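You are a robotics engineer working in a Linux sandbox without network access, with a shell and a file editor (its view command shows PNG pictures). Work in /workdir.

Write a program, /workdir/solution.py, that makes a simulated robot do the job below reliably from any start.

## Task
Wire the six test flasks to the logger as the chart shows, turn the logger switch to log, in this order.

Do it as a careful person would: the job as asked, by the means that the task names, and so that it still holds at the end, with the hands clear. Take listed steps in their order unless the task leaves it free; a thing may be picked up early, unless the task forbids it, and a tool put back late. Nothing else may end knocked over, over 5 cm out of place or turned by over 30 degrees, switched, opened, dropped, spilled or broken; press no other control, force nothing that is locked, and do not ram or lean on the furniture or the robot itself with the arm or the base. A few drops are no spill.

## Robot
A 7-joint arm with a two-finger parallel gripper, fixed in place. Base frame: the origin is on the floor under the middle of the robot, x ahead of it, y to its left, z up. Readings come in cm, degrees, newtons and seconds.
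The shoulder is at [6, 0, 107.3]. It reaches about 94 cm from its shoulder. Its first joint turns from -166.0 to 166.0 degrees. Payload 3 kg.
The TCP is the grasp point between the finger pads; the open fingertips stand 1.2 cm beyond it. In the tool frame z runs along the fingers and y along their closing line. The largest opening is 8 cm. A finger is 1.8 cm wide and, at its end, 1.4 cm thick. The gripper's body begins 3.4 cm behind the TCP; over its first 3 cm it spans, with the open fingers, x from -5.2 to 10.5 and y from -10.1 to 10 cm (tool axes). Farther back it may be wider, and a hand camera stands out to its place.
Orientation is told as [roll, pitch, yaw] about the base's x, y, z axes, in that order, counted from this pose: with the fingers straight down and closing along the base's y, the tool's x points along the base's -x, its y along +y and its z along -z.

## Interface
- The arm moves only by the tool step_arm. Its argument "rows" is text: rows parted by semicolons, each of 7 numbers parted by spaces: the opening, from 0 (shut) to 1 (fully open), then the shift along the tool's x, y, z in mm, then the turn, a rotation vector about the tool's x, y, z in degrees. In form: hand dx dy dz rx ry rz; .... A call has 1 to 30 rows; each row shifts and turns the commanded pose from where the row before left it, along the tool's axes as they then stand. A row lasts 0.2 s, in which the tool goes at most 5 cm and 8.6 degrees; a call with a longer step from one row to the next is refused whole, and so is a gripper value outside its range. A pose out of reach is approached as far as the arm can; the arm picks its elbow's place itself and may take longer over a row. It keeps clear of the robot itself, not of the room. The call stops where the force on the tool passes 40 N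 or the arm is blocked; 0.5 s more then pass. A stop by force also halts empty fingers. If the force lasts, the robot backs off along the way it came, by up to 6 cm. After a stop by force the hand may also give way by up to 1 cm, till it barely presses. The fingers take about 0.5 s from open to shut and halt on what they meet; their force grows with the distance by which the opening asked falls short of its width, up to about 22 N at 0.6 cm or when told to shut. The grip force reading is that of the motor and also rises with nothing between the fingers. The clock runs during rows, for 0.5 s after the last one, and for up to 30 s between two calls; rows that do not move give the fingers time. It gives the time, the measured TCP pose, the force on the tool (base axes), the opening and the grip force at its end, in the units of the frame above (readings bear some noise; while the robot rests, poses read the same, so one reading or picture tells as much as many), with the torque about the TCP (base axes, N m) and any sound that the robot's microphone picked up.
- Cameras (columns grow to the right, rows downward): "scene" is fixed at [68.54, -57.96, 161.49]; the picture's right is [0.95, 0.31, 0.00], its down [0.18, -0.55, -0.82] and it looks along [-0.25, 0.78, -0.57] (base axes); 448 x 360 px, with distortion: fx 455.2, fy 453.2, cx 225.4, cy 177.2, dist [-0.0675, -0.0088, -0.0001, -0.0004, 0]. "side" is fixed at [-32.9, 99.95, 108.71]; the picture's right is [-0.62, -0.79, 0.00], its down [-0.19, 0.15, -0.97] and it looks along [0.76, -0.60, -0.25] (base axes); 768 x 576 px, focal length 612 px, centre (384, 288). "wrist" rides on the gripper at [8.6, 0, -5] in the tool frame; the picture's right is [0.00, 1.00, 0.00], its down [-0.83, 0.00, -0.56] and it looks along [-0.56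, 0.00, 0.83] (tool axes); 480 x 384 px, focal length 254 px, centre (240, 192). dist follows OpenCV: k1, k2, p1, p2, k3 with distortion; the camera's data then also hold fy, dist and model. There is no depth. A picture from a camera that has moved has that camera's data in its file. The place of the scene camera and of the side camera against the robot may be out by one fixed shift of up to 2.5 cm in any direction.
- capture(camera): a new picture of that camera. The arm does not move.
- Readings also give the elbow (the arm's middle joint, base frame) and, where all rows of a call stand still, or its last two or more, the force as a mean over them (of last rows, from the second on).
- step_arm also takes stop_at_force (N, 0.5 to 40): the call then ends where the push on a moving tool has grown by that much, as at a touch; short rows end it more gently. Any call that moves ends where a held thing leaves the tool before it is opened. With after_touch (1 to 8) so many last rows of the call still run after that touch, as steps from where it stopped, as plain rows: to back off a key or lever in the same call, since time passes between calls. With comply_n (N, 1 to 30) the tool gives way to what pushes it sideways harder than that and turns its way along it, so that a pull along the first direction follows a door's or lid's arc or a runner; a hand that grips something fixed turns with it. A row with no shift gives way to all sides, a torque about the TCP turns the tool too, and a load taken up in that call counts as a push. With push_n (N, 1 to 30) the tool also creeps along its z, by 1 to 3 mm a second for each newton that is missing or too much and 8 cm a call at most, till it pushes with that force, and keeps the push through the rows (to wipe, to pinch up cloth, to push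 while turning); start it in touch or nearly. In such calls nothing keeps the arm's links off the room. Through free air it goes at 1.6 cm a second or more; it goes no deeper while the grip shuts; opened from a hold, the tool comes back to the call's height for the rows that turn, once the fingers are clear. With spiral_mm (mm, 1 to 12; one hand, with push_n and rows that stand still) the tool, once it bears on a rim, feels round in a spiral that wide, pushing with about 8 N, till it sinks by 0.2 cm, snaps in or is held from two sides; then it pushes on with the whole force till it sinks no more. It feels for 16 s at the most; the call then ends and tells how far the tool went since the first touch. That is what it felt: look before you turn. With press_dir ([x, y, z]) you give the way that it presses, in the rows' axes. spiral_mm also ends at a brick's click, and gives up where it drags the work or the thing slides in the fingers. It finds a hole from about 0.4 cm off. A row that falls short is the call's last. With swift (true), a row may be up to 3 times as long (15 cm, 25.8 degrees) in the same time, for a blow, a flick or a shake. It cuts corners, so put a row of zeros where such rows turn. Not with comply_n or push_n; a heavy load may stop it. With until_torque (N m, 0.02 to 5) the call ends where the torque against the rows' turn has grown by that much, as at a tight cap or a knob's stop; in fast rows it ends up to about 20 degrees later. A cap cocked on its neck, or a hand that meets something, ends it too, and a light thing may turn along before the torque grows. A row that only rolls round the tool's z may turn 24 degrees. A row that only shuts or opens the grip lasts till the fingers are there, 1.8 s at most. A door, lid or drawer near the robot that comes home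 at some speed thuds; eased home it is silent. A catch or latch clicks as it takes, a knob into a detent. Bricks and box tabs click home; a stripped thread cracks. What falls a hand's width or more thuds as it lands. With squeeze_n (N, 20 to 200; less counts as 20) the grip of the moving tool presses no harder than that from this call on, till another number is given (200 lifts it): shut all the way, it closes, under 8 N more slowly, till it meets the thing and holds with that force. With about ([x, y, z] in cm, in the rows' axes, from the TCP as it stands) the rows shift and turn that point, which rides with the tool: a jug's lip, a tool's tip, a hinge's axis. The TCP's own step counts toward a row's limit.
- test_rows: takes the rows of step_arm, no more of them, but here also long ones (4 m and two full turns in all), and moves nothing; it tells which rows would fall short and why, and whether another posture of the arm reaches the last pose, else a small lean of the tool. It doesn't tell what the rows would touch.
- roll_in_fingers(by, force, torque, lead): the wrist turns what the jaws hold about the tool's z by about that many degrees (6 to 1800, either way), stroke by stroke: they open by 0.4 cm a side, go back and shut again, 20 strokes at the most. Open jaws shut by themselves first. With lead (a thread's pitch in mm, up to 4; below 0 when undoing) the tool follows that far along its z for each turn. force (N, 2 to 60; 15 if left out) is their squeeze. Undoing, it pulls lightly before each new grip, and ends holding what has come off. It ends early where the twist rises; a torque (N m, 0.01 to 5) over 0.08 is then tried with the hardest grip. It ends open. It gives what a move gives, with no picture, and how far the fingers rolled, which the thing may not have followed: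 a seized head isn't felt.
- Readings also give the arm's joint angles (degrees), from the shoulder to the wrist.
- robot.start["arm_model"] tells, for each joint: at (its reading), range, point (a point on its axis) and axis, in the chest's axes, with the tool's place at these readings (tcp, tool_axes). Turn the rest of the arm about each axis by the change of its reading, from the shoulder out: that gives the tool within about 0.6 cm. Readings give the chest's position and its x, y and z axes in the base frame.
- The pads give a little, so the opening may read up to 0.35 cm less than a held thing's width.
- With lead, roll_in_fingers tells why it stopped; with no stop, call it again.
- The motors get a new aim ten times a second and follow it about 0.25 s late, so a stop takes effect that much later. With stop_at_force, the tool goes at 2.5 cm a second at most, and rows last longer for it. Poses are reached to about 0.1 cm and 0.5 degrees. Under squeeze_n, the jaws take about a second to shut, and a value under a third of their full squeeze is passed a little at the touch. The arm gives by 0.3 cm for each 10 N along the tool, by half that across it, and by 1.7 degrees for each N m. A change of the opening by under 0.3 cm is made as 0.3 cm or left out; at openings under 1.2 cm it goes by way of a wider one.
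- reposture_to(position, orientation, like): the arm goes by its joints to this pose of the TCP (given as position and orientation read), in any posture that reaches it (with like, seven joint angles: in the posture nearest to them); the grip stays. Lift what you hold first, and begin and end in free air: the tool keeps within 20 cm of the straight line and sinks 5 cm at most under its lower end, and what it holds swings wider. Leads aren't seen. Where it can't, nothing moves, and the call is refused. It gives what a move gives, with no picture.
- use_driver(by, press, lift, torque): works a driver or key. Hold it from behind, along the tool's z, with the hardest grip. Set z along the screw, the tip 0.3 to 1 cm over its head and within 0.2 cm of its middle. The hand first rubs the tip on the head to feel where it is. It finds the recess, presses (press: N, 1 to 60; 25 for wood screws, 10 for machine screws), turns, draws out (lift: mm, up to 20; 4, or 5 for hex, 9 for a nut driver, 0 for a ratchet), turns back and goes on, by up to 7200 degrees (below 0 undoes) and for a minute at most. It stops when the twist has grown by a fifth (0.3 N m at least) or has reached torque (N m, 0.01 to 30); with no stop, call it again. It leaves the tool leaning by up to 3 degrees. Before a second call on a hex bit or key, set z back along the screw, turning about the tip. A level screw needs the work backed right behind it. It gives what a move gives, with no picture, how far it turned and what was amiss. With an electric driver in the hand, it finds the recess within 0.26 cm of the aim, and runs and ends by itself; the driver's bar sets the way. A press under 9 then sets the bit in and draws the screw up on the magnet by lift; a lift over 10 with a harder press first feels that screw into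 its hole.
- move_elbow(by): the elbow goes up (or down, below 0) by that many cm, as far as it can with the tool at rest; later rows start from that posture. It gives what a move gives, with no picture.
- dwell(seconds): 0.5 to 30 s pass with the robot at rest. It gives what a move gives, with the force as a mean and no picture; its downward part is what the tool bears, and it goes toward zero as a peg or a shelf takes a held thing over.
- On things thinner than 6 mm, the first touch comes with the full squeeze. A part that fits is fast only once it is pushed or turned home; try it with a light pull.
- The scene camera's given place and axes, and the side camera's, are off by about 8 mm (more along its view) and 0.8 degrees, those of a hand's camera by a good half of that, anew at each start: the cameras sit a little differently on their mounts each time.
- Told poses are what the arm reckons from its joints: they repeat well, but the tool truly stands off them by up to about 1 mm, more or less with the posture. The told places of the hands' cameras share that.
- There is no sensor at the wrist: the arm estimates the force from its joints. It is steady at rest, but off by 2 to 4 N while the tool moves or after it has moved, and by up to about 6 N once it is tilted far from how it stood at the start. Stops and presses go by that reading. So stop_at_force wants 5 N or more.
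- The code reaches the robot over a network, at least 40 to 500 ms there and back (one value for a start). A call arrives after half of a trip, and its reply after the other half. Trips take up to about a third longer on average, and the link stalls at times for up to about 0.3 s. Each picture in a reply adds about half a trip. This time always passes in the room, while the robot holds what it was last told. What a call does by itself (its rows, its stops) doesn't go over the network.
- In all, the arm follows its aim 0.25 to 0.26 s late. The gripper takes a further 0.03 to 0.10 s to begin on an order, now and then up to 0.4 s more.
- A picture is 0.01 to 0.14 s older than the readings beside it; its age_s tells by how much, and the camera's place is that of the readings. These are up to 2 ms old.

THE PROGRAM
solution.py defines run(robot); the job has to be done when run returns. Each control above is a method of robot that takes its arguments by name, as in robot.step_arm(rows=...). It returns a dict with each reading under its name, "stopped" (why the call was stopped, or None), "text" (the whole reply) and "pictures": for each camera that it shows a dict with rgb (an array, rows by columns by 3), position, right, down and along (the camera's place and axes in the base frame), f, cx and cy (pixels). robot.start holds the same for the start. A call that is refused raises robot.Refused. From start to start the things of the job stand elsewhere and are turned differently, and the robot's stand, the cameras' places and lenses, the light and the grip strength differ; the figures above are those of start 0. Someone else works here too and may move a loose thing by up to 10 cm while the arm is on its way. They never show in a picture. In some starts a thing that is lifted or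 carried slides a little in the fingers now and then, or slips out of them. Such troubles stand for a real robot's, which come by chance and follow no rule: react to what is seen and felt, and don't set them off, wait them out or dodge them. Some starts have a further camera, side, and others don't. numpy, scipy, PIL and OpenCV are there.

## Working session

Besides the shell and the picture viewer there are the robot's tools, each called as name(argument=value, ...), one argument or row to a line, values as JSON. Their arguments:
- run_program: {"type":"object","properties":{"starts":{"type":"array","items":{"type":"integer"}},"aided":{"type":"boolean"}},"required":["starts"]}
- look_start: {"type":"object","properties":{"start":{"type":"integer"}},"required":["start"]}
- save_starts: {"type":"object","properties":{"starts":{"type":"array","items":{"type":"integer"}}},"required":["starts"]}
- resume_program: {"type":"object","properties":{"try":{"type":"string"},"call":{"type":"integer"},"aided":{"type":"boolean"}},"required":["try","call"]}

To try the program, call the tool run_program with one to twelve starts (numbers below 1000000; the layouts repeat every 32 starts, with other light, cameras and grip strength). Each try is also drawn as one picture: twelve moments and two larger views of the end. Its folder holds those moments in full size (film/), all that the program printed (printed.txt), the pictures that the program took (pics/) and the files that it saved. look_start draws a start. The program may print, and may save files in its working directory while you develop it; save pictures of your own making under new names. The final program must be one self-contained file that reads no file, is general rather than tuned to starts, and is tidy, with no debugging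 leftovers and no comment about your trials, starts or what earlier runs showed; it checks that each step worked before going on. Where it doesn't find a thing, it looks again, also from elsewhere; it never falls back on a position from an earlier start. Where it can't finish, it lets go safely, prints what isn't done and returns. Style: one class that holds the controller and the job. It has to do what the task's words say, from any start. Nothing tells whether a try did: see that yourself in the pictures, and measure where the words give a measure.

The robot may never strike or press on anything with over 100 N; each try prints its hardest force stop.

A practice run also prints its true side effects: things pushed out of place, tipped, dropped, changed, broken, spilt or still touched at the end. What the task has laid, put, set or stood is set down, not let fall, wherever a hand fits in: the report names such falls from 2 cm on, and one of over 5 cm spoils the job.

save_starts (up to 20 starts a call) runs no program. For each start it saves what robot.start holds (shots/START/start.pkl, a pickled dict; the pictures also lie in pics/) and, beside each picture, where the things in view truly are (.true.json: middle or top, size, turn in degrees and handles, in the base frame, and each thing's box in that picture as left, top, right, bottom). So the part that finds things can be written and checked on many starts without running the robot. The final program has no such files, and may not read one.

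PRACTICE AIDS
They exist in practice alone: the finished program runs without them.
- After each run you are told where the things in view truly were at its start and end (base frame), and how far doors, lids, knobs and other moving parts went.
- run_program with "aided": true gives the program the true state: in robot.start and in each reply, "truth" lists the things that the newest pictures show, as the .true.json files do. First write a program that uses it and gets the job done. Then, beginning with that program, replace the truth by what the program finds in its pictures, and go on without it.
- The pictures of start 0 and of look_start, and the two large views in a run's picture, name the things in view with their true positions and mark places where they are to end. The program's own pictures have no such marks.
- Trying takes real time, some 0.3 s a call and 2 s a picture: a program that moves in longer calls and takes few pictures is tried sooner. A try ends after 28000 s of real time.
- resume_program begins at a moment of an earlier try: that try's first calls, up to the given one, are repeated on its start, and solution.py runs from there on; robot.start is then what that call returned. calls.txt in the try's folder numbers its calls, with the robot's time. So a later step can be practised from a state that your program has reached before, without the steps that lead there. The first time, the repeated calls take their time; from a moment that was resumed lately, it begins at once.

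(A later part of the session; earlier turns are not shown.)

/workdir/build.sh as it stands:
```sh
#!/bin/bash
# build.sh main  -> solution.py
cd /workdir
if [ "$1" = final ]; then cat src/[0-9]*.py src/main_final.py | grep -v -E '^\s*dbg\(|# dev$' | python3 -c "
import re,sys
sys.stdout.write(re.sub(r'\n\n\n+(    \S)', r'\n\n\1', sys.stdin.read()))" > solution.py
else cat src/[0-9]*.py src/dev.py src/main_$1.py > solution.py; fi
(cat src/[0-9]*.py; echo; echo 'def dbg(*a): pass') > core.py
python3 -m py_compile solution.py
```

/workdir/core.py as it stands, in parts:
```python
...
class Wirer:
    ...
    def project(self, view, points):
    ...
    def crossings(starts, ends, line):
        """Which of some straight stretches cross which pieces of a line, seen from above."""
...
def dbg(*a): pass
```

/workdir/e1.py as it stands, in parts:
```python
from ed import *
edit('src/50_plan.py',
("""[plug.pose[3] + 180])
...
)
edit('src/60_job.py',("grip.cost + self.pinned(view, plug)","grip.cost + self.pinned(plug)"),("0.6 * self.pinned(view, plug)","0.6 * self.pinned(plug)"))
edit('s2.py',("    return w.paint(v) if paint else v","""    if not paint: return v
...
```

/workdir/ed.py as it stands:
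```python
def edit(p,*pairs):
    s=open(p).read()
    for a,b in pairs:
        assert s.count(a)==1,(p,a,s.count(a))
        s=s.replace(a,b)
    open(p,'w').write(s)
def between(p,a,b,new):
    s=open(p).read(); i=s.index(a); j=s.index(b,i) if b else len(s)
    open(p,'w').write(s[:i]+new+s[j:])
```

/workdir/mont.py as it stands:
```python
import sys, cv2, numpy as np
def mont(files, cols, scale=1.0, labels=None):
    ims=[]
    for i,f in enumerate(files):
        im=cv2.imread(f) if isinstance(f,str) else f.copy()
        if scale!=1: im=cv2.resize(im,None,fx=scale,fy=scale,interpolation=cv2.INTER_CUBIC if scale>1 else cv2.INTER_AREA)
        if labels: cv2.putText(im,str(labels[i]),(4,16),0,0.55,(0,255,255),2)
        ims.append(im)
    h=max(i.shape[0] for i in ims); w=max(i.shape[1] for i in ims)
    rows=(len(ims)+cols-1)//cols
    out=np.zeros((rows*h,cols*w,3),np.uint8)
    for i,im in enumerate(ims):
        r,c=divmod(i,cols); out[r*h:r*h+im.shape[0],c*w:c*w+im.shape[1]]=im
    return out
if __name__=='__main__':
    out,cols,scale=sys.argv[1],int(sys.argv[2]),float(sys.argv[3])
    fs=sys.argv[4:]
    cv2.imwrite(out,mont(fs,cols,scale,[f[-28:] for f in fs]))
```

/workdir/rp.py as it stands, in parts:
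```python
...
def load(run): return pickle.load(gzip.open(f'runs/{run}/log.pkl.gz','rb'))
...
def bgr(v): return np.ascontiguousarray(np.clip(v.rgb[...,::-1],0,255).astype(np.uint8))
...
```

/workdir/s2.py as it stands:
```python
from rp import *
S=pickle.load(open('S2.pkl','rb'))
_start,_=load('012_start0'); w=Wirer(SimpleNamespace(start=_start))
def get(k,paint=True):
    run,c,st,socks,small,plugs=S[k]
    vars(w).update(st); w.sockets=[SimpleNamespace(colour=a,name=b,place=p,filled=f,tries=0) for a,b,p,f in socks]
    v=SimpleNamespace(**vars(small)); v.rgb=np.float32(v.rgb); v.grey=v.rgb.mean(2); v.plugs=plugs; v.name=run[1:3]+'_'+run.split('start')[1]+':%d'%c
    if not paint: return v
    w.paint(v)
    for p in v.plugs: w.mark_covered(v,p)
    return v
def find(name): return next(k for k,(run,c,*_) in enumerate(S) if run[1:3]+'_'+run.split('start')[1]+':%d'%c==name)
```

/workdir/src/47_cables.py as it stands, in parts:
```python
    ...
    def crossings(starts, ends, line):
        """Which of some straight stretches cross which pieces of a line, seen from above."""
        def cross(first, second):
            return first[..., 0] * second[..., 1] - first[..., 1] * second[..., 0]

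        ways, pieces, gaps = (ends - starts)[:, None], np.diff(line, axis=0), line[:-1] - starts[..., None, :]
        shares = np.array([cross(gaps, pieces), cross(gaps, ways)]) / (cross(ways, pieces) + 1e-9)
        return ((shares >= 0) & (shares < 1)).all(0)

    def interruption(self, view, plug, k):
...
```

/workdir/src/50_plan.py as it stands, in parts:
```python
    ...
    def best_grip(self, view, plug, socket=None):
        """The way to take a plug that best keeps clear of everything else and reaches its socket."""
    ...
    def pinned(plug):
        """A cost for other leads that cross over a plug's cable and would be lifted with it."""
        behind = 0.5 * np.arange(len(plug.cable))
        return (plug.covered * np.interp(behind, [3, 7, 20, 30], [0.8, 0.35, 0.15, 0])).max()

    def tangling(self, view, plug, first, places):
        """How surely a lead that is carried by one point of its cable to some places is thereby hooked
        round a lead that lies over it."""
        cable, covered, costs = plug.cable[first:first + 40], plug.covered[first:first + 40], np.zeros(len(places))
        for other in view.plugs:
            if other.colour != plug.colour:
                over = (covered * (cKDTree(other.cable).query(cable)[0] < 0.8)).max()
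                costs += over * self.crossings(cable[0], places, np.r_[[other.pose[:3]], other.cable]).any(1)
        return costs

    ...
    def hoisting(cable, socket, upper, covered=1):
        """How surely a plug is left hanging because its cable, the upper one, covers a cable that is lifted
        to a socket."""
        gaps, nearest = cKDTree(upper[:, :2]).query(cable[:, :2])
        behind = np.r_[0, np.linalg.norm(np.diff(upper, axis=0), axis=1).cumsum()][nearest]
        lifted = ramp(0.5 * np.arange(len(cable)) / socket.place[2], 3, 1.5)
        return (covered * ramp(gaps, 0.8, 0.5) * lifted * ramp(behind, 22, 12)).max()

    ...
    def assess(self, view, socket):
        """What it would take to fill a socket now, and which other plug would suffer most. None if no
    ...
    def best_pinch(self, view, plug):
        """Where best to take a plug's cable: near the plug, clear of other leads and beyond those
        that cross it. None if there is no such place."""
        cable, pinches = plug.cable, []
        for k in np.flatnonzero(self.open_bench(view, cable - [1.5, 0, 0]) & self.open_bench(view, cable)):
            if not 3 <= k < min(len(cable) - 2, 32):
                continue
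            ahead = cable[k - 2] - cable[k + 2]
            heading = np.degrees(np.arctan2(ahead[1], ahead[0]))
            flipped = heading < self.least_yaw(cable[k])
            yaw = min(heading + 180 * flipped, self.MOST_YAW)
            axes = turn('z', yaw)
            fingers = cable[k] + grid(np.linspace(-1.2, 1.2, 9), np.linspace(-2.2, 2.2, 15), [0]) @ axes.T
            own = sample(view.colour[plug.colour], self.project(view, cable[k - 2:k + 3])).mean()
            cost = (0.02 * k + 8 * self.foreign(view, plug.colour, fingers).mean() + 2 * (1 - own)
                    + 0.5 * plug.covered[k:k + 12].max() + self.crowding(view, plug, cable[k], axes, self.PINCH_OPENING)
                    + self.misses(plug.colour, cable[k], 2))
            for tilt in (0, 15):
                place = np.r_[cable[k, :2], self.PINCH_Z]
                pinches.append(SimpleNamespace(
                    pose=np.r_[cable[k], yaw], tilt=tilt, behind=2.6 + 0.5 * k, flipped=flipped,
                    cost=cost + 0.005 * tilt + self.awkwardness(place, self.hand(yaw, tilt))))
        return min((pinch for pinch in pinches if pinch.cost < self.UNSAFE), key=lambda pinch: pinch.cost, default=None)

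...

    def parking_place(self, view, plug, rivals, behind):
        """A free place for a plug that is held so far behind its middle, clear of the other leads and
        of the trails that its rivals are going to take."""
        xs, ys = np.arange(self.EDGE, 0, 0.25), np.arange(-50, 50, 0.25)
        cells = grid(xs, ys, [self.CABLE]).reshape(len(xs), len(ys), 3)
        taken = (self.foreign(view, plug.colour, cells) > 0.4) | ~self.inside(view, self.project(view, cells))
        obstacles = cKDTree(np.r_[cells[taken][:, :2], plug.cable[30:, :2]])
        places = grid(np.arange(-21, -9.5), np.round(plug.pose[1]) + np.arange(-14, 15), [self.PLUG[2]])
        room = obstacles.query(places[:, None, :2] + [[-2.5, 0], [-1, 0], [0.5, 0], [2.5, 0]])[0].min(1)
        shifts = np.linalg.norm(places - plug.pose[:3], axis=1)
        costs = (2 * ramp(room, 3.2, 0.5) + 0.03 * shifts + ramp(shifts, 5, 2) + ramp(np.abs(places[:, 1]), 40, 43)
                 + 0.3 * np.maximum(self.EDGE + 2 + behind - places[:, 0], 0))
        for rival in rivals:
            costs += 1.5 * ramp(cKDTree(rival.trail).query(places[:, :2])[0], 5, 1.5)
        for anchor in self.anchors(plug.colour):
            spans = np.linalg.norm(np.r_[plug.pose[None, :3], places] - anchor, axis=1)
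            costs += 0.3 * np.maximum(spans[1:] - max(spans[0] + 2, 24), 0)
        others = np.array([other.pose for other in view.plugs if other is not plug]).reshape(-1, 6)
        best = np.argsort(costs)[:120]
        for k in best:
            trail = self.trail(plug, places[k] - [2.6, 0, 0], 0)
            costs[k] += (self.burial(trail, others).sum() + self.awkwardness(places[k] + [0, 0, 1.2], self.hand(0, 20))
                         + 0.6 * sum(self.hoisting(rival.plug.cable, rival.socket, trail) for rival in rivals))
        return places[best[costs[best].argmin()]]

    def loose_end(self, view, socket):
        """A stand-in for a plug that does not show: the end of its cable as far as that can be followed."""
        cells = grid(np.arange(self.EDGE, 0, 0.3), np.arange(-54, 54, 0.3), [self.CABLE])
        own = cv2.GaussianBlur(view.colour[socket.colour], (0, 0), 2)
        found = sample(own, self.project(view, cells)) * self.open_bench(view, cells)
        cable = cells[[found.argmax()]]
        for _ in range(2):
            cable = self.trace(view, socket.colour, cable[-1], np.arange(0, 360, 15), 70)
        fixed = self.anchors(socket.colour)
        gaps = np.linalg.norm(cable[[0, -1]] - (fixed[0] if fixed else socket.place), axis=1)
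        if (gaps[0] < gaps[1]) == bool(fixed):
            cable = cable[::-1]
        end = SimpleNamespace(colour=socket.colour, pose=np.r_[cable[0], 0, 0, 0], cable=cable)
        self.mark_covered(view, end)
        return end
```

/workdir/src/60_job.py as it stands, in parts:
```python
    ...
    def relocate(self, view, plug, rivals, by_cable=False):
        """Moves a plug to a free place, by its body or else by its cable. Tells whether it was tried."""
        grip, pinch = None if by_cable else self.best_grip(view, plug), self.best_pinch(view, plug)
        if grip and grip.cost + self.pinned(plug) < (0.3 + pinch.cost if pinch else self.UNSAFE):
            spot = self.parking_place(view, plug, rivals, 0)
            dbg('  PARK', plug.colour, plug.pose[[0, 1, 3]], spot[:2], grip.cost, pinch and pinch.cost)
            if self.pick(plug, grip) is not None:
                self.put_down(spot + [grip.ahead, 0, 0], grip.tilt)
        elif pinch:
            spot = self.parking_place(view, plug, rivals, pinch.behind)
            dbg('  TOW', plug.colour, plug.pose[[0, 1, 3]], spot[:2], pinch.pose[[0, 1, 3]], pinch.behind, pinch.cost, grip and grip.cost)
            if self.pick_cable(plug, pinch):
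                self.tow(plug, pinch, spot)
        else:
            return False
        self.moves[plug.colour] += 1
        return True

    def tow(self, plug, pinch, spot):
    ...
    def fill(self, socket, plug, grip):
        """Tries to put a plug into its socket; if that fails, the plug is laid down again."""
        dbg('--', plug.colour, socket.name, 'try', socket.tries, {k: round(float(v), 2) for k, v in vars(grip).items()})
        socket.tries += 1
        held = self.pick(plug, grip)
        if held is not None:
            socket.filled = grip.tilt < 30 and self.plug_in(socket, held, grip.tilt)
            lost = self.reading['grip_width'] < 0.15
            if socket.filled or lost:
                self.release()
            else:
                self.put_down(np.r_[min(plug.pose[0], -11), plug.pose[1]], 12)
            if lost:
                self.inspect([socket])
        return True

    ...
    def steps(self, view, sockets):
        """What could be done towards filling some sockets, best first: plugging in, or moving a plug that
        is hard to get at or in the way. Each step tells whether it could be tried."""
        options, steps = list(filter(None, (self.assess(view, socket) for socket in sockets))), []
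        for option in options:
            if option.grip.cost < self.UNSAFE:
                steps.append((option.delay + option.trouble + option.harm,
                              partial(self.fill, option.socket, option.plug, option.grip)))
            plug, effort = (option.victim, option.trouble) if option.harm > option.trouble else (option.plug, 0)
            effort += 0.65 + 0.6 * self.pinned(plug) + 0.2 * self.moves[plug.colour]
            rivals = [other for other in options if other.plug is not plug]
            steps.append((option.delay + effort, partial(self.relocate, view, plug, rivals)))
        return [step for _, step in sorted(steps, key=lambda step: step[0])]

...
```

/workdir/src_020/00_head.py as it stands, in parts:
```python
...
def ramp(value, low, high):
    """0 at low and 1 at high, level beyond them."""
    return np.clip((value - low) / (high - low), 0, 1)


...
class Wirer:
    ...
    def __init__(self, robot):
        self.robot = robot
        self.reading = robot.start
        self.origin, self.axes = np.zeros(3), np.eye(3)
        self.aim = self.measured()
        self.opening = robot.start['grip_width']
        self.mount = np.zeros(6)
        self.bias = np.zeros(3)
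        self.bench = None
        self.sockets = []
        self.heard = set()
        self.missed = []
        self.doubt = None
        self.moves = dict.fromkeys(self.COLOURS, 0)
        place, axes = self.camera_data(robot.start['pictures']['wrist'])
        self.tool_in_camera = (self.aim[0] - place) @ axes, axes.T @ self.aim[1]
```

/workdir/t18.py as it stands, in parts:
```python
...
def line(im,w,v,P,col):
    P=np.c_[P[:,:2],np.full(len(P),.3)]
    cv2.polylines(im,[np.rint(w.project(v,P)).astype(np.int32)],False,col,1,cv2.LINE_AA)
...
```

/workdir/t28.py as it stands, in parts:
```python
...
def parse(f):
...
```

```bash
cd /workdir && cat > e2.py <<'EOF'
from ed import *
edit('src/50_plan.py',
('''    def parking_place(self, view, plug, rivals, behind):
        """A free place for a plug that is held so far behind its middle, clear of the other leads and
        of the trails that its rivals are going to take."""
''','''    def parking_place(self, view, plug, rivals, index):
        """A free place for a plug that is held by its body (index 0) or by a point of its cable, clear of
        the other leads and of the trails that its rivals are going to take. Gives the place and its cost."""
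        behind = 2.6 + 0.5 * index if index else 0
'''),
("""                 + 0.3 * np.maximum(self.EDGE + 2 + behind - places[:, 0], 0))
""","""                 + 0.3 * np.maximum(self.EDGE + 2 + behind - places[:, 0], 0)
                 + 1.5 * self.tangling(view, plug, index, places - [behind, 0, 0]))
"""),
("""        return places[best[costs[best].argmin()]]
""","""        return places[best[costs[best].argmin()]], costs[best].min()

    def removal(self, view, plug, rivals, by_cable=False):
        \"\"\"The best way to move a plug to a free place, by its body or by its cable, or None.\"\"\"
        ways, pinch = [], self.best_pinch(view, plug)
        if pinch:
            spot, cost = self.parking_place(view, plug, rivals, pinch.index)
            ways.append(SimpleNamespace(plug=plug, pinch=pinch, grip=None, spot=spot, cost=cost + pinch.cost + 0.3, a=pinch.cost + 0.3))
        grip = None if by_cable else self.best_grip(view, plug)
        if grip and grip.cost < self.UNSAFE:
            spot, cost = self.parking_place(view, plug, rivals, 0)
            ways.append(SimpleNamespace(plug=plug, pinch=None, grip=grip, spot=spot,
                                        cost=cost + grip.cost + self.pinned(plug), a=grip.cost + self.pinned(plug)))
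        self.ways = ways
        return min(ways, key=lambda way: way.cost, default=None)
"""),
("tilt=tilt, behind=2.6 + 0.5 * k, flipped","tilt=tilt, index=k, behind=2.6 + 0.5 * k, flipped"),
)
EOF
python3 e2.py && ./build.sh job && cat > t35.py <<'EOF'
from s2 import *
import t28,time,sys
from multiprocessing import Pool
acts={}
for run in sorted({s[0] for s in S}):
    P=t28.parse(f'runs/{run}/dbg.txt')
    for a,b in zip(P,P[1:]+[None]): acts[run,a['call']]=(a,b)
def sockets_of(a):
    groups=[[s for s in w.sockets if round(s.place[1]/30)==side] for side in (0,1,-1)]
    return next(g for g in ([s for s in g if not s.filled] for g in groups) if g)
def one(k):
    run,c=S[k][:2]; a,b=acts[run,c]
    if not a['act'] or a['act'][0]=='FILL': return
    v=get(k); opts=list(filter(None,(w.assess(v,s) for s in sockets_of(a))))
    col=a['act'][1]; ps=[o.plug for o in opts if o.plug.colour==col] or [o.victim for o in opts if o.victim and o.victim.colour==col]
    if not ps: return
    t=time.time(); r=w.removal(v,ps[0],[o for o in opts if o.plug is not ps[0]]); t=time.time()-t
    best=lambda s:min((sum(o[:3]) for o in s['opt'].values()),default=9)
    return '%-11s %s %s best %.1f>%.1f | '%(v.name,a['act'][0][0],col[:2],best(a),best(b))+' '.join('%s %.1f+%.1f (%d,%d)'%('P' if x.grip else 'T',x.a,x.cost-x.a,*x.spot[:2]) for x in w.ways)
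if __name__=='__main__':
    with Pool(4) as p:
        for l in p.imap(one,range(len(S))):
            if l: print(l)
EOF
nproc; time python3 t35.py
```

```text
2multiprocessing.pool.RemoteTraceback: 
"""
Traceback (most recent call last):
  File "/workdir/t35.py", line 17, in one
    t=time.time(); r=w.removal(v,ps[0],[o for o in opts if o.plug is not ps[0]]); t=time.time()-t
                     ~~~~~~~~~^^^^^^^^^^^^^^^^^^^^^^^^^^^^^^^^^^^^^^^^^^^^^^^^^^
  File "/workdir/core.py", line 1009, in removal
    spot, cost = self.parking_place(view, plug, rivals, pinch.index)
                 ~~~~~~~~~~~~~~~~~~^^^^^^^^^^^^^^^^^^^^^^^^^^^^^^^^^
  File "/workdir/core.py", line 991, in parking_place
    + 1.5 * self.tangling(view, plug, index, places - [behind, 0, 0]))
            ~~~~~~~~~~~~~^^^^^^^^^^^^^^^^^^^^^^^^^^^^^^^^^^^^^^^^^^^^
  File "/workdir/core.py", line 893, in tangling
    costs += over * self.crossings(cable[0], places, np.r_[[other.pose[:3]], other.cable]).any(1)
                    ~~~~~~~~~~~~~~^^^^^^^^^^^^^^^^^^^^^^^^^^^^^^^^^^^^^^^^^^^^^^^^^^^^^^^^
  File "/workdir/core.py", line 764, in crossings
    shares = np.array([cross(gaps, pieces), cross(gaps, ways)]) / (cross(ways, pieces) + 1e-9)
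             ~~~~~~~~^^^^^^^^^^^^^^^^^^^^^^^^^^^^^^^^^^^^^^^^^^
ValueError: setting an array element with a sequence. The requested array has an inhomogeneous shape after 1 dimensions. The detected shape was (2,) + inhomogeneous part.
"""

The above exception was the direct cause of the following exception:

Traceback (most recent call last):
  File "/workdir/t35.py", line 22, in <module>
    for l in p.imap(one,range(len(S))):
             ~~~~~~^^^^^^^^^^^^^^^^^^^
ValueError: setting an array element with a sequence. The requested array has an inhomogeneous shape after 1 dimensions. The detected shape was (2,) + inhomogeneous part.

real	0m2.328s
user	0m3.249s
sys	0m0.413s
```

```bash
cd /workdir && python3 - <<'EOF'
from ed import *
edit('src/47_cables.py',("""        ways, pieces, gaps = (ends - starts)[:, None], np.diff(line, axis=0), line[:-1] - starts[..., None, :]
        shares = np.array([cross(gaps, pieces), cross(gaps, ways)]) / (cross(ways, pieces) + 1e-9)
        return ((shares >= 0) & (shares < 1)).all(0)
""","""        ways, pieces, gaps = (ends - starts)[:, None], np.diff(line, axis=0), line[:-1] - starts[..., None, :]
        first, second = (cross(gaps, vectors) / (cross(ways, pieces) + 1e-9) for vectors in (pieces, ways))
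        return (first // 1 == 0) & (second // 1 == 0)
"""))
EOF
./build.sh job; sed -i 's/Pool(4)/Pool(2)/' t35.py; time OMP_NUM_THREADS=1 python3 t35.py
```

```text
15_43:65    P or best 0.7>0.0 | T 0.6+0.2 (-15,0) P 0.1+0.2 (-15,0)
15_43:173   P bl best 0.9>0.0 | T 1.0+1.9 (-10,-20) P 0.9+1.9 (-10,-20)
15_47:64    P or best 0.7>0.0 | T 0.6+0.2 (-19,-4) P 0.0+0.2 (-19,-4)
15_47:121   T gr best 1.0>0.1 | T 0.8+1.8 (-10,26) P 1.4+1.8 (-10,26)
15_49:66    P ye best 1.2>0.2 | T 1.2+0.4 (-20,11) P 0.3+0.4 (-20,11)
15_52:81    P or best 1.1>0.0 | T 0.6+0.2 (-15,0) P 0.2+0.2 (-15,0)
15_53:50    P or best 1.0>0.0 | T 0.6+0.2 (-17,-4) P 0.1+0.2 (-17,-4)
15_53:92    P re best 1.0>0.1 | T 0.4+0.3 (-15,0) P 0.1+0.3 (-15,0)
15_54:79    P or best 1.0>0.0 | T 0.7+0.2 (-15,0) P 0.1+0.2 (-15,0)
15_56:49    P ye best 1.0>0.1 | T 0.7+0.4 (-10,21) P 0.0+0.4 (-10,21)
15_56:92    P wh best 1.1>0.3 | T 0.7+0.6 (-16,1) P 0.4+0.9 (-17,-14)
15_69:90    P or best 1.1>0.1 | T 0.6+1.2 (-21,5) P 0.1+1.2 (-21,5)
15_69:207   T wh best 1.2>0.0 | T 0.5+0.3 (-17,-32) P 1.2+0.3 (-17,-32)
16_39:50    P gr best 0.7>0.5 | T 0.8+0.2 (-10,14) P 0.3+0.2 (-10,14)
16_39:108   T ye best 0.8>0.1 | T 0.9+0.4 (-16,0) P 0.4+0.4 (-16,0)
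16_44:64    P or best 1.0>0.0 | T 0.6+0.2 (-15,0) P 0.0+0.2 (-15,0)
16_50:34    P or best 1.0>0.0 | T 0.7+1.2 (-21,6) P 0.1+1.2 (-21,6)
16_50:76    T gr best 1.1>0.0 | T 1.0+0.4 (-10,13) P 1.1+0.4 (-10,13)
16_57:34    P or best 1.0>0.0 | T 0.8+0.2 (-16,-2) P 0.0+0.2 (-16,-2)
16_57:77    P re best 1.3>0.8 | T 0.6+0.2 (-16,3) P 0.1+0.2 (-16,3)
16_57:89    P gr best 0.8>0.2 | T 0.9+0.2 (-10,17) P 0.1+0.2 (-10,17)
16_58:66    P re best 0.8>0.2 | T 0.4+0.2 (-18,-1) P 0.2+0.2 (-18,-1)
16_59:80    P or best 1.2>0.2 | T 0.6+0.2 (-15,0) P 0.1+0.2 (-15,0)
16_60:80    T re best 1.1>2.3 | T 0.4+0.8 (-17,6) P 0.4+0.8 (-17,6)
16_60:91    T re best 2.3>3.4 | T 1.0+1.6 (-21,-5) P 1.7+1.6 (-21,-5)
16_60:102   T ye best 3.4>3.0 | T 1.4+1.1 (-15,-1) P 1.9+0.6 (-21,11)
16_60:113   T re best 3.0>3.0 | T 0.8+0.2 (-11,23)
16_60:124   T re best 3.0>3.6 | T 0.8+0.8 (-10,9) P 3.0+0.8 (-21,8)
16_60:135   T ye best 3.6>3.1 | T 1.1+1.8 (-18,21) P 2.1+0.2 (-18,21)
16_60:146   T ye best 3.1>1.6 | T 1.0+1.8 (-10,28) P 1.6+1.5 (-21,24)
16_63:34    P or best 1.1>0.7 | T 0.6+0.2 (-16,-2) P 0.1+0.2 (-16,-2)
16_63:93    P ye best 1.1>0.2 | T 0.6+0.4 (-10,20) P 0.2+0.4 (-10,20)
20_101:67   P or best 0.9>0.1 | T 0.7+1.3 (-19,4) P 0.1+1.3 (-19,4)
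20_102:20   T gr best 0.7>0.1 | T 0.6+0.3 (-10,16) P 0.9+0.3 (-10,16)
20_102:47   P re best 0.7>0.1 | T 0.4+0.2 (-18,4) P 0.2+0.2 (-18,4)
20_102:92   P or best 0.8>0.6 | T 0.6+0.5 (-10,-17) P 0.2+0.5 (-10,-17)
20_102:138  T or best 3.2>0.2 | T 0.8+0.2 (-13,-16)
20_107:35   P or best 0.7>0.0 | T 0.6+0.2 (-16,-1) P 0.1+0.2 (-16,-1)
20_107:194  T bl best 1.1>0.2 | T 1.0+0.3 (-18,-31)
20_108:67   P or best 1.0>0.0 | T 0.9+0.2 (-15,0) P 0.1+0.2 (-15,0)
20_124:35   P bl best 0.8>0.6 | T 0.5+0.2 (-10,-15) P 0.2+0.2 (-10,-15)
20_124:96   T re best 1.1>2.0 | T 0.4+0.8 (-17,6) P 0.5+0.8 (-17,6)
20_124:107  T re best 2.0>3.4 | T 1.1+1.7 (-21,-18) P 1.5+1.7 (-21,-18)
20_124:118  T ye best 3.4>3.2 | T 1.6+0.2 (-17,-1) P 3.3+0.6 (-21,10)
20_124:130  T re best 3.2>3.8 | T 1.1+0.2 (-21,4) P 2.6+0.9 (-21,-5)
20_124:141  T re best 3.8>2.9 | T 0.8+0.6 (-21,-4) P 2.8+0.6 (-21,-4)
20_124:152  P ye best 2.9>2.6 | T 2.6+0.2 (-15,0) P 2.5+0.2 (-15,0)
20_124:166  T ye best 2.6>3.1 | T 2.8+0.2 (-15,0) P 2.6+0.2 (-15,0)
20_124:177  T ye best 3.1>4.5 | T 1.4+0.8 (-15,5) P 2.0+0.7 (-20,8)
20_124:189  T re best 4.5>2.4 | T 1.1+0.5 (-10,20) P 3.1+0.3 (-21,-3)
20_125:20   T wh best 0.8>0.0 | T 0.4+0.2 (-19,-8) P 0.8+0.2 (-19,-8)
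20_140:68   P or best 1.0>0.0 | T 0.6+0.2 (-15,0) P 0.0+0.2 (-15,0)
20_156:116  T gr best 1.3>0.0 | T 0.6+0.5 (-16,24) P 1.9+0.5 (-16,24)
real	0m24.600s
user	0m45.639s
sys	0m1.138s
```

```bash
cd /workdir && cat > t36.py <<'EOF'
from s2 import *
import sys,core
core.dbg=lambda *a: print(*a[:1])
ims=[]
for n in sys.argv[1:]:
    v=get(find(n)); im=bgr(v); print(n)
    groups=[[s for s in w.sockets if round(s.place[1]/30)==side] for side in (0,1,-1)]
    socks=next(g for g in ([s for s in g if not s.filled] for g in groups) if g)
    opts=list(filter(None,(w.assess(v,s) for s in socks)))
    for p in v.plugs:
        for q,c in zip(w.project(v,p.cable),p.covered):
            if c>0.4: cv2.circle(im,tuple(np.int32(q+.5)),5,(255,0,255),1)
    ims.append(im[:300])
cv2.imwrite('m.png',np.hstack(ims))
EOF
python3 t36.py 20_124:19 20_124:96 20_124:107
```

```text
20_124:19
    red grip 0.14 pinned 0.34 harm 1.01 yellow delay 0.16
    yellow grip 0.13 pinned 0.00 harm 1.00 red delay 0.10
    green grip 0.10 pinned 0.00 harm 0.00 red delay 0.16
    blue grip 0.13 pinned 0.00 harm 0.69 white delay 0.09
    white grip 0.04 pinned 0.00 harm 1.57 blue delay 0.08
    orange grip 0.12 pinned 0.00 harm 0.63 white delay 0.19
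20_124:96
    red grip 0.13 pinned 0.34 harm 1.01 yellow delay 0.16
    yellow grip 0.09 pinned 0.00 harm 1.00 red delay 0.10
20_124:107
    red grip 1.19 pinned 0.30 harm 0.50 yellow delay 0.21
    yellow grip 0.29 pinned 0.46 harm 1.50 red delay 0.17
```

View /workdir/m.png

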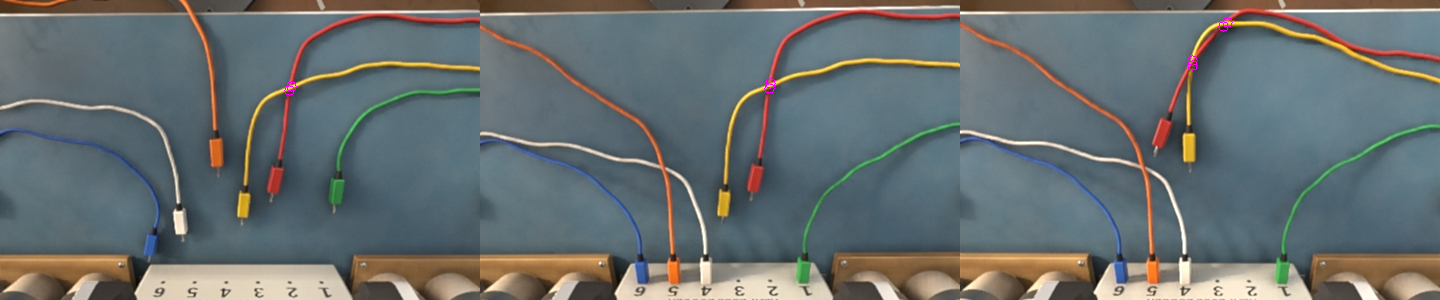

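```bash
cd /workdir && cat > e3.py <<'EOF'
from ed import *
between('src/50_plan.py',"        return places[best[costs[best].argmin()]], costs","    def loose_end","        return places[best[costs[best].argmin()]]\n\n")
edit('src/50_plan.py',
('''    def parking_place(self, view, plug, rivals, index):
        """A free place for a plug that is held by its body (index 0) or by a point of its cable, clear of
        the other leads and of the trails that its rivals are going to take. Gives the place and its cost."""
        behind = 2.6 + 0.5 * index if index else 0
''','''    def parking_place(self, view, plug, rivals, behind):
        """A free place for a plug that is held so far behind its middle, clear of the other leads and
        of the trails that its rivals are going to take."""
'''),
("self.tangling(view, plug, index, places - [behind, 0, 0])","self.tangling(view, plug, behind, places)"),
("tilt=tilt, index=k, behind","tilt=tilt, behind"),
('''    def tangling(self, view, plug, first, places):
        """How surely a lead that is carried by one point of its cable to some places is thereby hooked
        round a lead that lies over it."""
        cable, covered, costs = plug.cable[first:first + 40], plug.covered[first:first + 40], np.zeros(len(places))
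''','''    def tangling(self, view, plug, behind, places):
        """How surely a plug that is held so far behind its middle and taken to some places hooks its
        cable round a lead that lies over it."""
        first, costs = max(round(2 * (behind - 2.6)), 0), np.zeros(len(places))
        cable, covered, ends = plug.cable[first:first + 40], plug.covered[first:first + 40], places - [behind, 0, 0]
'''),
("self.crossings(cable[0], places, np.r_","self.crossings(cable[0], ends, np.r_"),
("lifted = ramp(0.5 * np.arange(len(cable)) / socket.place[2], 3, 1.5)","lifted = ramp(0.5 * np.arange(len(cable)) / socket.place[2], 3, 1.5) * socket.place[2] / 15"),
)
edit('src/00_head.py',("        self.moves = dict.fromkeys(self.COLOURS, 0)\n","        self.moves = dict.fromkeys(self.COLOURS, 0)\n        self.detours = 0\n"))
edit('src/60_job.py',
("        self.moves[plug.colour] += 1\n","        self.moves[plug.colour] += 1\n        self.detours += 1\n"),
("        socket.tries += 1\n","        socket.tries += 1\n        self.detours = 0\n"),
("0.6 * self.pinned(plug) + 0.2 * self.moves[plug.colour]","0.6 * self.pinned(plug) + 0.2 * self.moves[plug.colour] + 0.1 * self.detours ** 2"),
)
EOF
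python3 e3.py && ./build.sh job && cat > t37.py <<'EOF'
from s2 import *
import t28,time,sys
from multiprocessing import Pool
acts={}
for run in sorted({s[0] for s in S}):
    P=t28.parse(f'runs/{run}/dbg.txt')
    n=0
    for a,b in zip(P,P[1:]+[None]):
        acts[run,a['call']]=(a,b,n)
        if a['act']: n=0 if a['act'][0]=='FILL' else n+1
def one(k):
    run,c=S[k][:2]; a,b,n=acts[run,c]
    if not a['act']: return
    v=get(k); w.detours=n
    groups=[[s for s in w.sockets if round(s.place[1]/30)==side] for side in (0,1,-1)]
    socks=next(g for g in ([s for s in g if not s.filled] for g in groups) if g)
    st=w.steps(v,socks)
    if not st: return
    s=st[0]; new=('F' if s.func.__name__=='fill' else 'M',s.args[1].colour); old=('F' if a['act'][0]=='FILL' else 'M',a['act'][1])
    if new!=old: return '%-11s %s n%d %s %s > %s %s'%(v.name,socks[0].name[0],n,*old,*new)
if __name__=='__main__':
    with Pool(2) as p:
        for l in p.imap(one,range(len(S))):
            if l: print(l)
EOF
time OMP_NUM_THREADS=1 python3 t37.py; grep -v '#v' runs/020_start109/dbg.txt | grep -A14 -E '^-- orange channel' | cut -c1-150
```

```text
15_46:65    c n0 F white > F yellow
15_51:156   f n0 F white > F blue
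15_69:192   f n0 F blue > M white
16_39:108   c n0 M yellow > F yellow
16_57:77    c n0 M red > F orange
16_57:89    c n1 M green > F orange
16_60:64    c n0 F blue > F red
16_60:80    c n0 M red > F red
16_60:102   c n2 M yellow > M red
16_60:124   c n4 M red > F yellow
16_60:135   c n5 M yellow > F yellow
16_60:146   c n6 M yellow > F yellow
16_63:34    c n0 M orange > M yellow
16_63:46    c n1 F white > M yellow
20_101:67   c n0 M orange > M yellow
20_101:175  f n0 F blue > M white
20_102:105  c n1 F blue > F white
20_107:95   c n0 F yellow > M red
20_107:178  f n0 F white > F blue
20_124:96   c n0 M red > F red
20_124:118  c n2 M yellow > M red
20_124:152  c n5 M yellow > F red
20_124:166  c n6 M yellow > F red
20_124:177  c n7 M yellow > F yellow
20_124:189  c n8 M red > F yellow
20_156:35   c n0 F red > F white
-- orange channel 5 try 0 {'tilt': 12.0, 'ahead': -0.5, 'aside': 0.0, 'opening': 2.4, 'cost': 0.06}
  hover 116 [0.33 0.02 0.94] 0.66
  down [0.04 0.01 0.02] [1.2, 0.8, 0.8]
  held 122 [-0.25  0.11 -0.15 -6.4 ] 1.2 [ 84.  29. -17. 136.  37.   5. -11.]
   [stop #124] stopped in row 7: the force on the tool changed by as much as was aske
  push [-1.43  0.04  0.01] [-0.7, -0.9, 1.3] None
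   [stop #125] stopped in row 5: it sank and bears again, or is held from two sides; 
  SPIRAL [-0.67 -0.02 -0.29] [-0.4, 1.8, -0.6] None
   [stop #127] stopped in row 9: the force on the tool changed by as much as was aske
  HARDER [-0.56 -0.02 -0.28] [0.2, 1.4, 1.8] None
  held 130 [ 0.1   0.13 -0.03  0.25] 1.2 [ 78.  30. -10. 138.  38.  -6. -13.]
   [stop #132] stopped in row 8: the force on the tool changed by as much as was aske
  push [-1.35  0.06 -0.08] [-0.9, -0.8, -0.7] None
   [stop #133] stopped in row 5: it sank and bears again, or is held from two sides; 
  SPIRAL [-0.74 -0.03 -0.47] [-0.3, -0.9, -0.6] None
--
-- orange channel 5 try 1 {'tilt': 12.0, 'ahead': -0.5, 'aside': 0.0, 'opening': 2.4, 'cost': 0.04}
  hover 153 [ 0.37 -0.04 -3.58] 0.62
  down [-0.    0.09 -0.02] [1.3, 1.9, 0.0]
  held 159 [-0.08  0.14 -0.04 -4.17] 1.2 [ 86.  30. -19. 136.  40.   6. -13.]
   [stop #161] stopped in row 8: the force on the tool changed by as much as was aske
  push [-1.4   0.02  0.05] [-1.4, 0.0, -1.1] None
   [stop #162] stopped in row 5: it sank and bears again, or is held from two sides; 
  SPIRAL [-0.59  0.01 -0.23] [1.5, 0.5, -1.4] None
   [stop #164] stopped in row 10: the force on the tool changed by as much as was ask
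  HARDER [-0.03  0.   -0.17] [0.0, -0.3, 1.1] snap
   [stop #165] stopped in row 5: the force on the tool changed by as much as was aske
  again [ 0.04  0.   -0.15] [1.2, 0.6, 0.4] None
  straighten 168 [118.  32. -30.  92.  27.  72.  35.]
    -> [86. 28.  8. 93.  7. 68. 46.] [ 0.01  0.01 -0.02]
survey 170 re(-7.4,42.0,-3)0.80 ye(-13.8,28.9,-14)0.69 gr(-9.2,35.3,19)0.80
real	1m2.636s
user	2m0.986s
sys	0m2.198s
```

```bash
cd /workdir && cat src/45_held.py && grep -v '#v' runs/020_start109/dbg.txt | grep -E '^--|held|push|SPIRAL|HARDER|again|ASKEW|LOST' | cut -c1-120 | head -44; cat show.py rp.py
```

```text
    def held_edges(self, view, poses):
        """Pixel places and normals of the edges of a plug that is seen from behind and above: the two ends
        of its sleeve (the first twelve, with normals out of the black), the front of its top, its flanks
        and its lower rear corners."""
        long, wide, high = self.PLUG - self.PLUG_ROUNDING
        arcs = [(x, radius * np.sin(a), radius * np.cos(a), 0, sense * np.cos(a), -sense * np.sin(a), 0)
                for (x, radius), sense in zip(self.SLEEVE, (1, -1)) for a in np.linspace(-1.1, 1.1, 6)]
        edges = [(long, y, high + 0.07, 0, 1, 0, 1) for y in np.linspace(-0.35, 0.35, 5)]
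        for side in (-1, 1):
            edges += [(x, side * wide, high, -side, 0, 0, 1) for x in (-1.2, -0.8, -0.2)]
            edges += [(-long, side * wide, z, 0, 0, -side, 1) for z in (-0.35, -0.1, 0.15, 0.4)]
            edges += [(-long, side * wide, -high, 0, -1, -side * 0.6, 1)]
        points, axes = np.array(arcs + edges), self.plug_axes(poses).transpose(0, 2, 1)
        places = poses[:, None, :3] + points[:, :3] @ axes
        uv = self.project(view, places)
        along = self.project(view, places + 0.05 * points[:, 3:6] @ axes) - uv
        normals = along[..., ::-1] * [-1, 1] / np.linalg.norm(along, axis=2, keepdims=True)
        place, camera_axes = self.camera(view)
        scale = view.focal[0] / ((places - place) @ camera_axes[:, 2])
        return uv + normals * (self.PLUG_ROUNDING * points[:, 6] * scale)[..., None], normals

    def edge_strengths(self, view, poses, reach):
        """How clearly a picture shows each of those edges, from 0 to 1, for plugs in several poses."""
        image = cv2.GaussianBlur(view.rgb + 15, (0, 0), 0.6) ** 0.5 / 6
        uv, normals = self.held_edges(view, poses)
        step = sample(image, uv + reach * normals) - sample(image, uv - reach * normals)
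        strength = np.c_[step[:, :12].max(2).clip(0), np.linalg.norm(step[:, 12:], axis=2) / 1.5]
        return strength / (strength + 1)

    def fit_held(self, view, pose):
        """The pose of the plug between the fingers, sought near the one it is believed to have. The front
        edge is easily confused with shadows and print, so it counts only in the last fine steps."""
        spread = np.array([0.5, 0.1, 0.3, 0.5, 10, 1])
        random, poses = np.random.default_rng(0), np.array([pose], float)
        rounds = ((2, 6000, 2.5), (0.5, 2400, 1.8), (0.25, 1200, 1.2), (0.1, 400, 1), (0.04, 300, 1))
        for shrink, count, reach in rounds:
            tried = poses[random.integers(len(poses), size=count)]
            tried += random.uniform(-1, 1, tried.shape) * spread * shrink * [1, 1, 1, 0, 1, 0]
            poses = np.vstack([poses, tried])
            strengths = self.edge_strengths(view, poses, reach)
            strengths[:, 12:17] *= reach <= 1
            scores = strengths.mean(1) - 0.01 * np.linalg.norm((poses - pose) / spread, axis=1)
            poses = poses[np.argsort(-scores)[:count // 80]]
        dbg('  held score', scores.max(), '#v')
        return poses[0]
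-- green channel 1 try 0 {'tilt': 12.0, 'ahead': -0.5, 'aside': 0.0, 'opening': 2.4, 'cost': 0.02}
  held 28 [0.02 0.13 0.01 0.35] 1.2 [ 76.  33.  -2. 124. -22.  13.  50.]
  push [ 0.04 -0.03 -0.08] [-0.5, 0.4, 1.7] snap
  again [ 0.04 -0.02 -0.09] [-0.1, 0.7, 1.5] None
-- red channel 2 try 0 {'tilt': 12.0, 'ahead': -0.5, 'aside': 0.0, 'opening': 2.4, 'cost': 0.09}
  held 44 [ 0.05  0.13  0.07 -0.24] 1.2 [ 65.  31.   4. 127. -32.  12.  55.]
  push [ 0.06 -0.02 -0.02] [0.5, 0.6, 0.4] snap
  again [ 0.05 -0.03 -0.03] [0.6, -0.1, 0.6] None
-- blue channel 6 try 0 {'tilt': 12.0, 'ahead': -0.5, 'aside': 0.0, 'opening': 2.4, 'cost': 0.09}
  held 60 [ 0.05  0.13 -0.03  2.74] 1.2 [ 44.  27.   5. 137. -41.   5.  44.]
  push [0.04 0.03 0.02] [0.0, 1.8, -0.6] snap
  again [0.05 0.02 0.02] [0.5, 1.7, -0.2] None
-- white channel 4 try 0 {'tilt': 12.0, 'ahead': -0.5, 'aside': 0.0, 'opening': 2.4, 'cost': 0.0}
  held 77 [-0.14  0.14 -0.03  1.59] 1.2 [ 42.  30.  16. 132. -55.  12.  64.]
  push [ 0.07 -0.   -0.02] [1.5, 0.0, -1.2] snap
  again [ 0.08 -0.01  0.  ] [1.1, 0.2, -1.0] None
-- yellow channel 3 try 0 {'tilt': 12.0, 'ahead': -0.5, 'aside': 0.0, 'opening': 2.4, 'cost': 0.28}
  held 94 [-0.04  0.13  0.05 -1.06] 1.2 [ 68.  30.  -2. 132. -24.   8.  45.]
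  push [0.01 0.   0.02] [1.2, 1.3, -0.8] snap
  again [ 0.01 -0.01  0.02] [1.5, 1.9, -1.0] None
-- orange channel 5 try 0 {'tilt': 12.0, 'ahead': -0.5, 'aside': 0.0, 'opening': 2.4, 'cost': 0.06}
  held 122 [-0.25  0.11 -0.15 -6.4 ] 1.2 [ 84.  29. -17. 136.  37.   5. -11.]
  push [-1.43  0.04  0.01] [-0.7, -0.9, 1.3] None
   [stop #125] stopped in row 5: it sank and bears again, or is held from two sides; 
  SPIRAL [-0.67 -0.02 -0.29] [-0.4, 1.8, -0.6] None
  HARDER [-0.56 -0.02 -0.28] [0.2, 1.4, 1.8] None
  held 130 [ 0.1   0.13 -0.03  0.25] 1.2 [ 78.  30. -10. 138.  38.  -6. -13.]
  push [-1.35  0.06 -0.08] [-0.9, -0.8, -0.7] None
   [stop #133] stopped in row 5: it sank and bears again, or is held from two sides; 
  SPIRAL [-0.74 -0.03 -0.47] [-0.3, -0.9, -0.6] None
  HARDER [-0.64 -0.05 -0.46] [0.5, 0.2, 1.2] None
  held 138 [ 0.19  0.14 -0.01  2.74] 1.2 [ 77.  30.  -9. 139.  37.  -6. -12.]
  push [-1.21 -0.04 -0.07] [0.0, 0.3, 0.8] None
   [stop #141] stopped in row 5: it sank and bears again, or is held from two sides; 
  SPIRAL [-0.44 -0.03 -0.34] [-1.0, 1.2, -0.4] None
  HARDER [-0.3  -0.01 -0.32] [-0.4, 0.9, 2.4] None
-- orange channel 5 try 1 {'tilt': 12.0, 'ahead': -0.5, 'aside': 0.0, 'opening': 2.4, 'cost': 0.04}
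  held 159 [-0.08  0.14 -0.04 -4.17] 1.2 [ 86.  30. -19. 136.  40.   6. -13.]
  push [-1.4   0.02  0.05] [-1.4, 0.0, -1.1] None
   [stop #162] stopped in row 5: it sank and bears again, or is held from two sides; 
  SPIRAL [-0.59  0.01 -0.23] [1.5, 0.5, -1.4] None
  HARDER [-0.03  0.   -0.17] [0.0, -0.3, 1.1] snap
  again [ 0.04  0.   -0.15] [1.2, 0.6, 0.4] None
-- yellow flask B try 0 {'tilt': 12.0, 'ahead': -0.5, 'aside': 0.0, 'opening': 2.4, 'cost': 0.17}
import sys
from rp import *
# show.py out cols scale crop(x0,y0,x1,y1|-) run:call,call ...
out,cols,k,crop=sys.argv[1],int(sys.argv[2]),float(sys.argv[3]),sys.argv[4]
ims=[];labs=[]
for a in sys.argv[5:]:
    run,calls=a.split(':'); _,log=load(run)
    for c in calls.split(','):
        c=int(c)
        while log[c-1][0]!='capture': c+=1
        im=np.asarray(list(log[c-1][2]['pictures'].values())[0]['rgb'],np.uint8)[...,::-1]
        if crop!='-':
            x0,y0,x1,y1=map(int,crop.split(',')); im=im[y0:y1,x0:x1]
        ims.append(np.ascontiguousarray(im)); labs.append(run.split('start')[1]+':%d'%c)
cv2.imwrite(out,mont(ims,cols,k,labs))
import pickle,gzip,numpy as np,cv2
from types import SimpleNamespace
from core import *
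from mont import mont
def load(run): return pickle.load(gzip.open(f'runs/{run}/log.pkl.gz','rb'))
class End(BaseException): pass
class Replay:
    class Refused(Exception): pass
    def __init__(s,run): s.start,s.log=load(run); s.i=0
    def __getattr__(s,name):
        def call(**k):
            if s.i>=len(s.log): raise End('end of log')
            n,kk,r=s.log[s.i]
            if n!=name: raise End(f'diverged at {s.i}: {name} vs {n}')
            s.i+=1
            if isinstance(r,tuple): raise s.Refused(r[1])
            return r
        return call
def views(run,w=None):
    start,log=load(run); w=w or Wirer(SimpleNamespace(start=start)); out=[]
    for i,(n,k,r) in enumerate(log):
        if isinstance(r,tuple): continue
        if n=='capture':
            v=w.view(r['pictures'][k['camera']]); v.on_hand=k['camera']=='wrist'; v.call=i+1; v.truth=r.get('truth'); out.append(v)
        else: w.reading=r
    return w,out
def calibrated(run):
    r=Replay(run); w=Wirer(r); w.sightings=w.find_rig(); n=r.i
    w,vs=views(run,w)
    return w,[v for v in vs if v.call>n]
def truth_plugs(s,w):
    import json
    seen={}
    for c in ['scene','wrist','side']:
        for th in json.load(open(f'shots/{s%32}/pics/000_{c}.true.json'))['things']:
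            if 'plug' in th['name']: seen[tuple(th['centre'])]=(th['name'].split()[0],(np.array(th['centre'])-w.origin)@w.axes,wrap(th['yaw']+90-w.rig_pose()[3]))
    return list(seen.values())
def bgr(v): return np.ascontiguousarray(np.clip(v.rgb[...,::-1],0,255).astype(np.uint8))
PAL={'red':(0,0,255),'orange':(0,140,255),'yellow':(0,255,255),'green':(0,200,0),'blue':(255,60,0),'white':(255,255,255)}
def painted(v):
    im=np.full(v.rgb.shape,70.)*(1-v.black[...,None])
    for c,m in v.colour.items(): im=im*(1-m[...,None])+m[...,None]*np.array(PAL[c])
    return np.clip(im,0,255).astype(np.uint8)
def draw_plug(im,w,v,pose,col=(255,0,255),k=1):
    pose=np.array(pose,float)[None]; A=w.plug_axes(pose)
    uv,n,wt=w.outline(v,pose[:,:3],A)
    for p,q in zip(uv[0],wt[0]):
        if q>0: cv2.circle(im,tuple(np.rint(((p+.5)*k-.5)*16).astype(int)),8 if k<2 else 16,col,-1,cv2.LINE_AA,4)
    a,b=w.project(v,pose[0,:3]+np.outer([1.5,3],A[0,:,0]))
    cv2.line(im,tuple(np.rint(((a+.5)*k-.5)*16).astype(int)),tuple(np.rint(((b+.5)*k-.5)*16).astype(int)),col,1,cv2.LINE_AA,4)
```

```bash
cd /workdir && python3 show.py m.png 4 2 150,170,330,340 020_start109:94,122,130,138,159,77,116,153 && python3 - <<'EOF'
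from rp import *
_,log=load('020_start109')
for i in list(range(118,142)):
    n,k,r=log[i]
    if n!='capture': print(i+1,np.round(r['position'],2),np.round(r['orientation'],1),np.rint(r['joint angles']),r['grip_width'])
EOF
```

```text
119 [36.49 33.51 74.8 ] [  0.1 -11.7  58.3] [ 41.  29.  13. 146.  38.  -8. -45.] 1.2
120 [31.69 44.52 81.1 ] [  0.1 -12.4  44.8] [ 90.  24. -23. 140.  33.   8.  -8.] 1.2
121 [32.23 44.98 78.14] [  0.1 -12.4  44.8] [ 84.  29. -17. 136.  37.   5. -11.] 1.2
123 [33.33 45.96 78.23] [ -0.1 -18.2  44.8] [ 79.  31. -11. 136.  39.  -3. -14.] 1.2
124 [33.62 46.34 78.24] [ -0.1 -18.2  44.9] [ 79.  31. -12. 135.  38.  -3. -14.] 1.2
125 [34.2  46.83 77.94] [ -0.6 -15.1  44.6] [ 83.  32. -17. 132.  36.   3. -11.] 1.2
126 [34.19 46.83 77.93] [ -0.5 -15.2  44.5] [ 83.  32. -16. 133.  36.   3. -11.] 1.2
127 [34.28 46.91 77.95] [ -0.3 -14.7  44.4] [ 82.  32. -17. 132.  36.   4. -11.] 1.2
128 [32.88 45.48 77.84] [ -0.3 -15.1  44.4] [ 82.  31. -15. 136.  37.   1. -11.] 1.2
129 [32.42 45.07 78.19] [ -0.4 -18.7  44.8] [ 78.  30. -10. 138.  38.  -6. -13.] 1.2
131 [33.14 45.86 78.24] [  0.3 -18.2  45.1] [ 77.  30. -10. 136.  38.  -4. -14.] 1.2
132 [33.61 46.33 78.18] [  0.3 -18.2  45. ] [ 77.  31. -10. 135.  37.  -3. -13.] 1.2
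133 [34.11 46.7  77.79] [  0.1 -16.7  45.1] [ 78.  32. -12. 134.  36.  -0. -12.] 1.2
134 [34.11 46.7  77.78] [  0.2 -16.9  45. ] [ 78.  32. -12. 134.  36.  -1. -12.] 1.2
135 [34.19 46.76 77.8 ] [  0.1 -16.2  45.1] [ 79.  32. -13. 133.  36.   1. -12.] 1.2
136 [32.79 45.4  77.71] [  0.1 -16.9  45. ] [ 77.  30. -10. 137.  36.  -3. -12.] 1.2
137 [32.38 45.04 78.21] [  0.  -18.7  44.6] [ 77.  30.  -9. 139.  37.  -6. -12.] 1.2
139 [33.04 45.67 78.26] [ -0.2 -15.7  45.1] [ 81.  30. -14. 136.  36.   0. -11.] 1.2
140 [33.7  46.27 78.22] [  0.2 -14.8  44.8] [ 80.  31. -14. 134.  35.   3. -11.] 1.2
141 [34.23 46.82 77.95] [  0.2 -13.6  45.1] [ 80.  32. -15. 132.  34.   5. -10.] 1.2
142 [34.23 46.82 77.94] [  0.2 -13.7  45.1] [ 80.  32. -15. 132.  34.   5. -10.] 1.2
```

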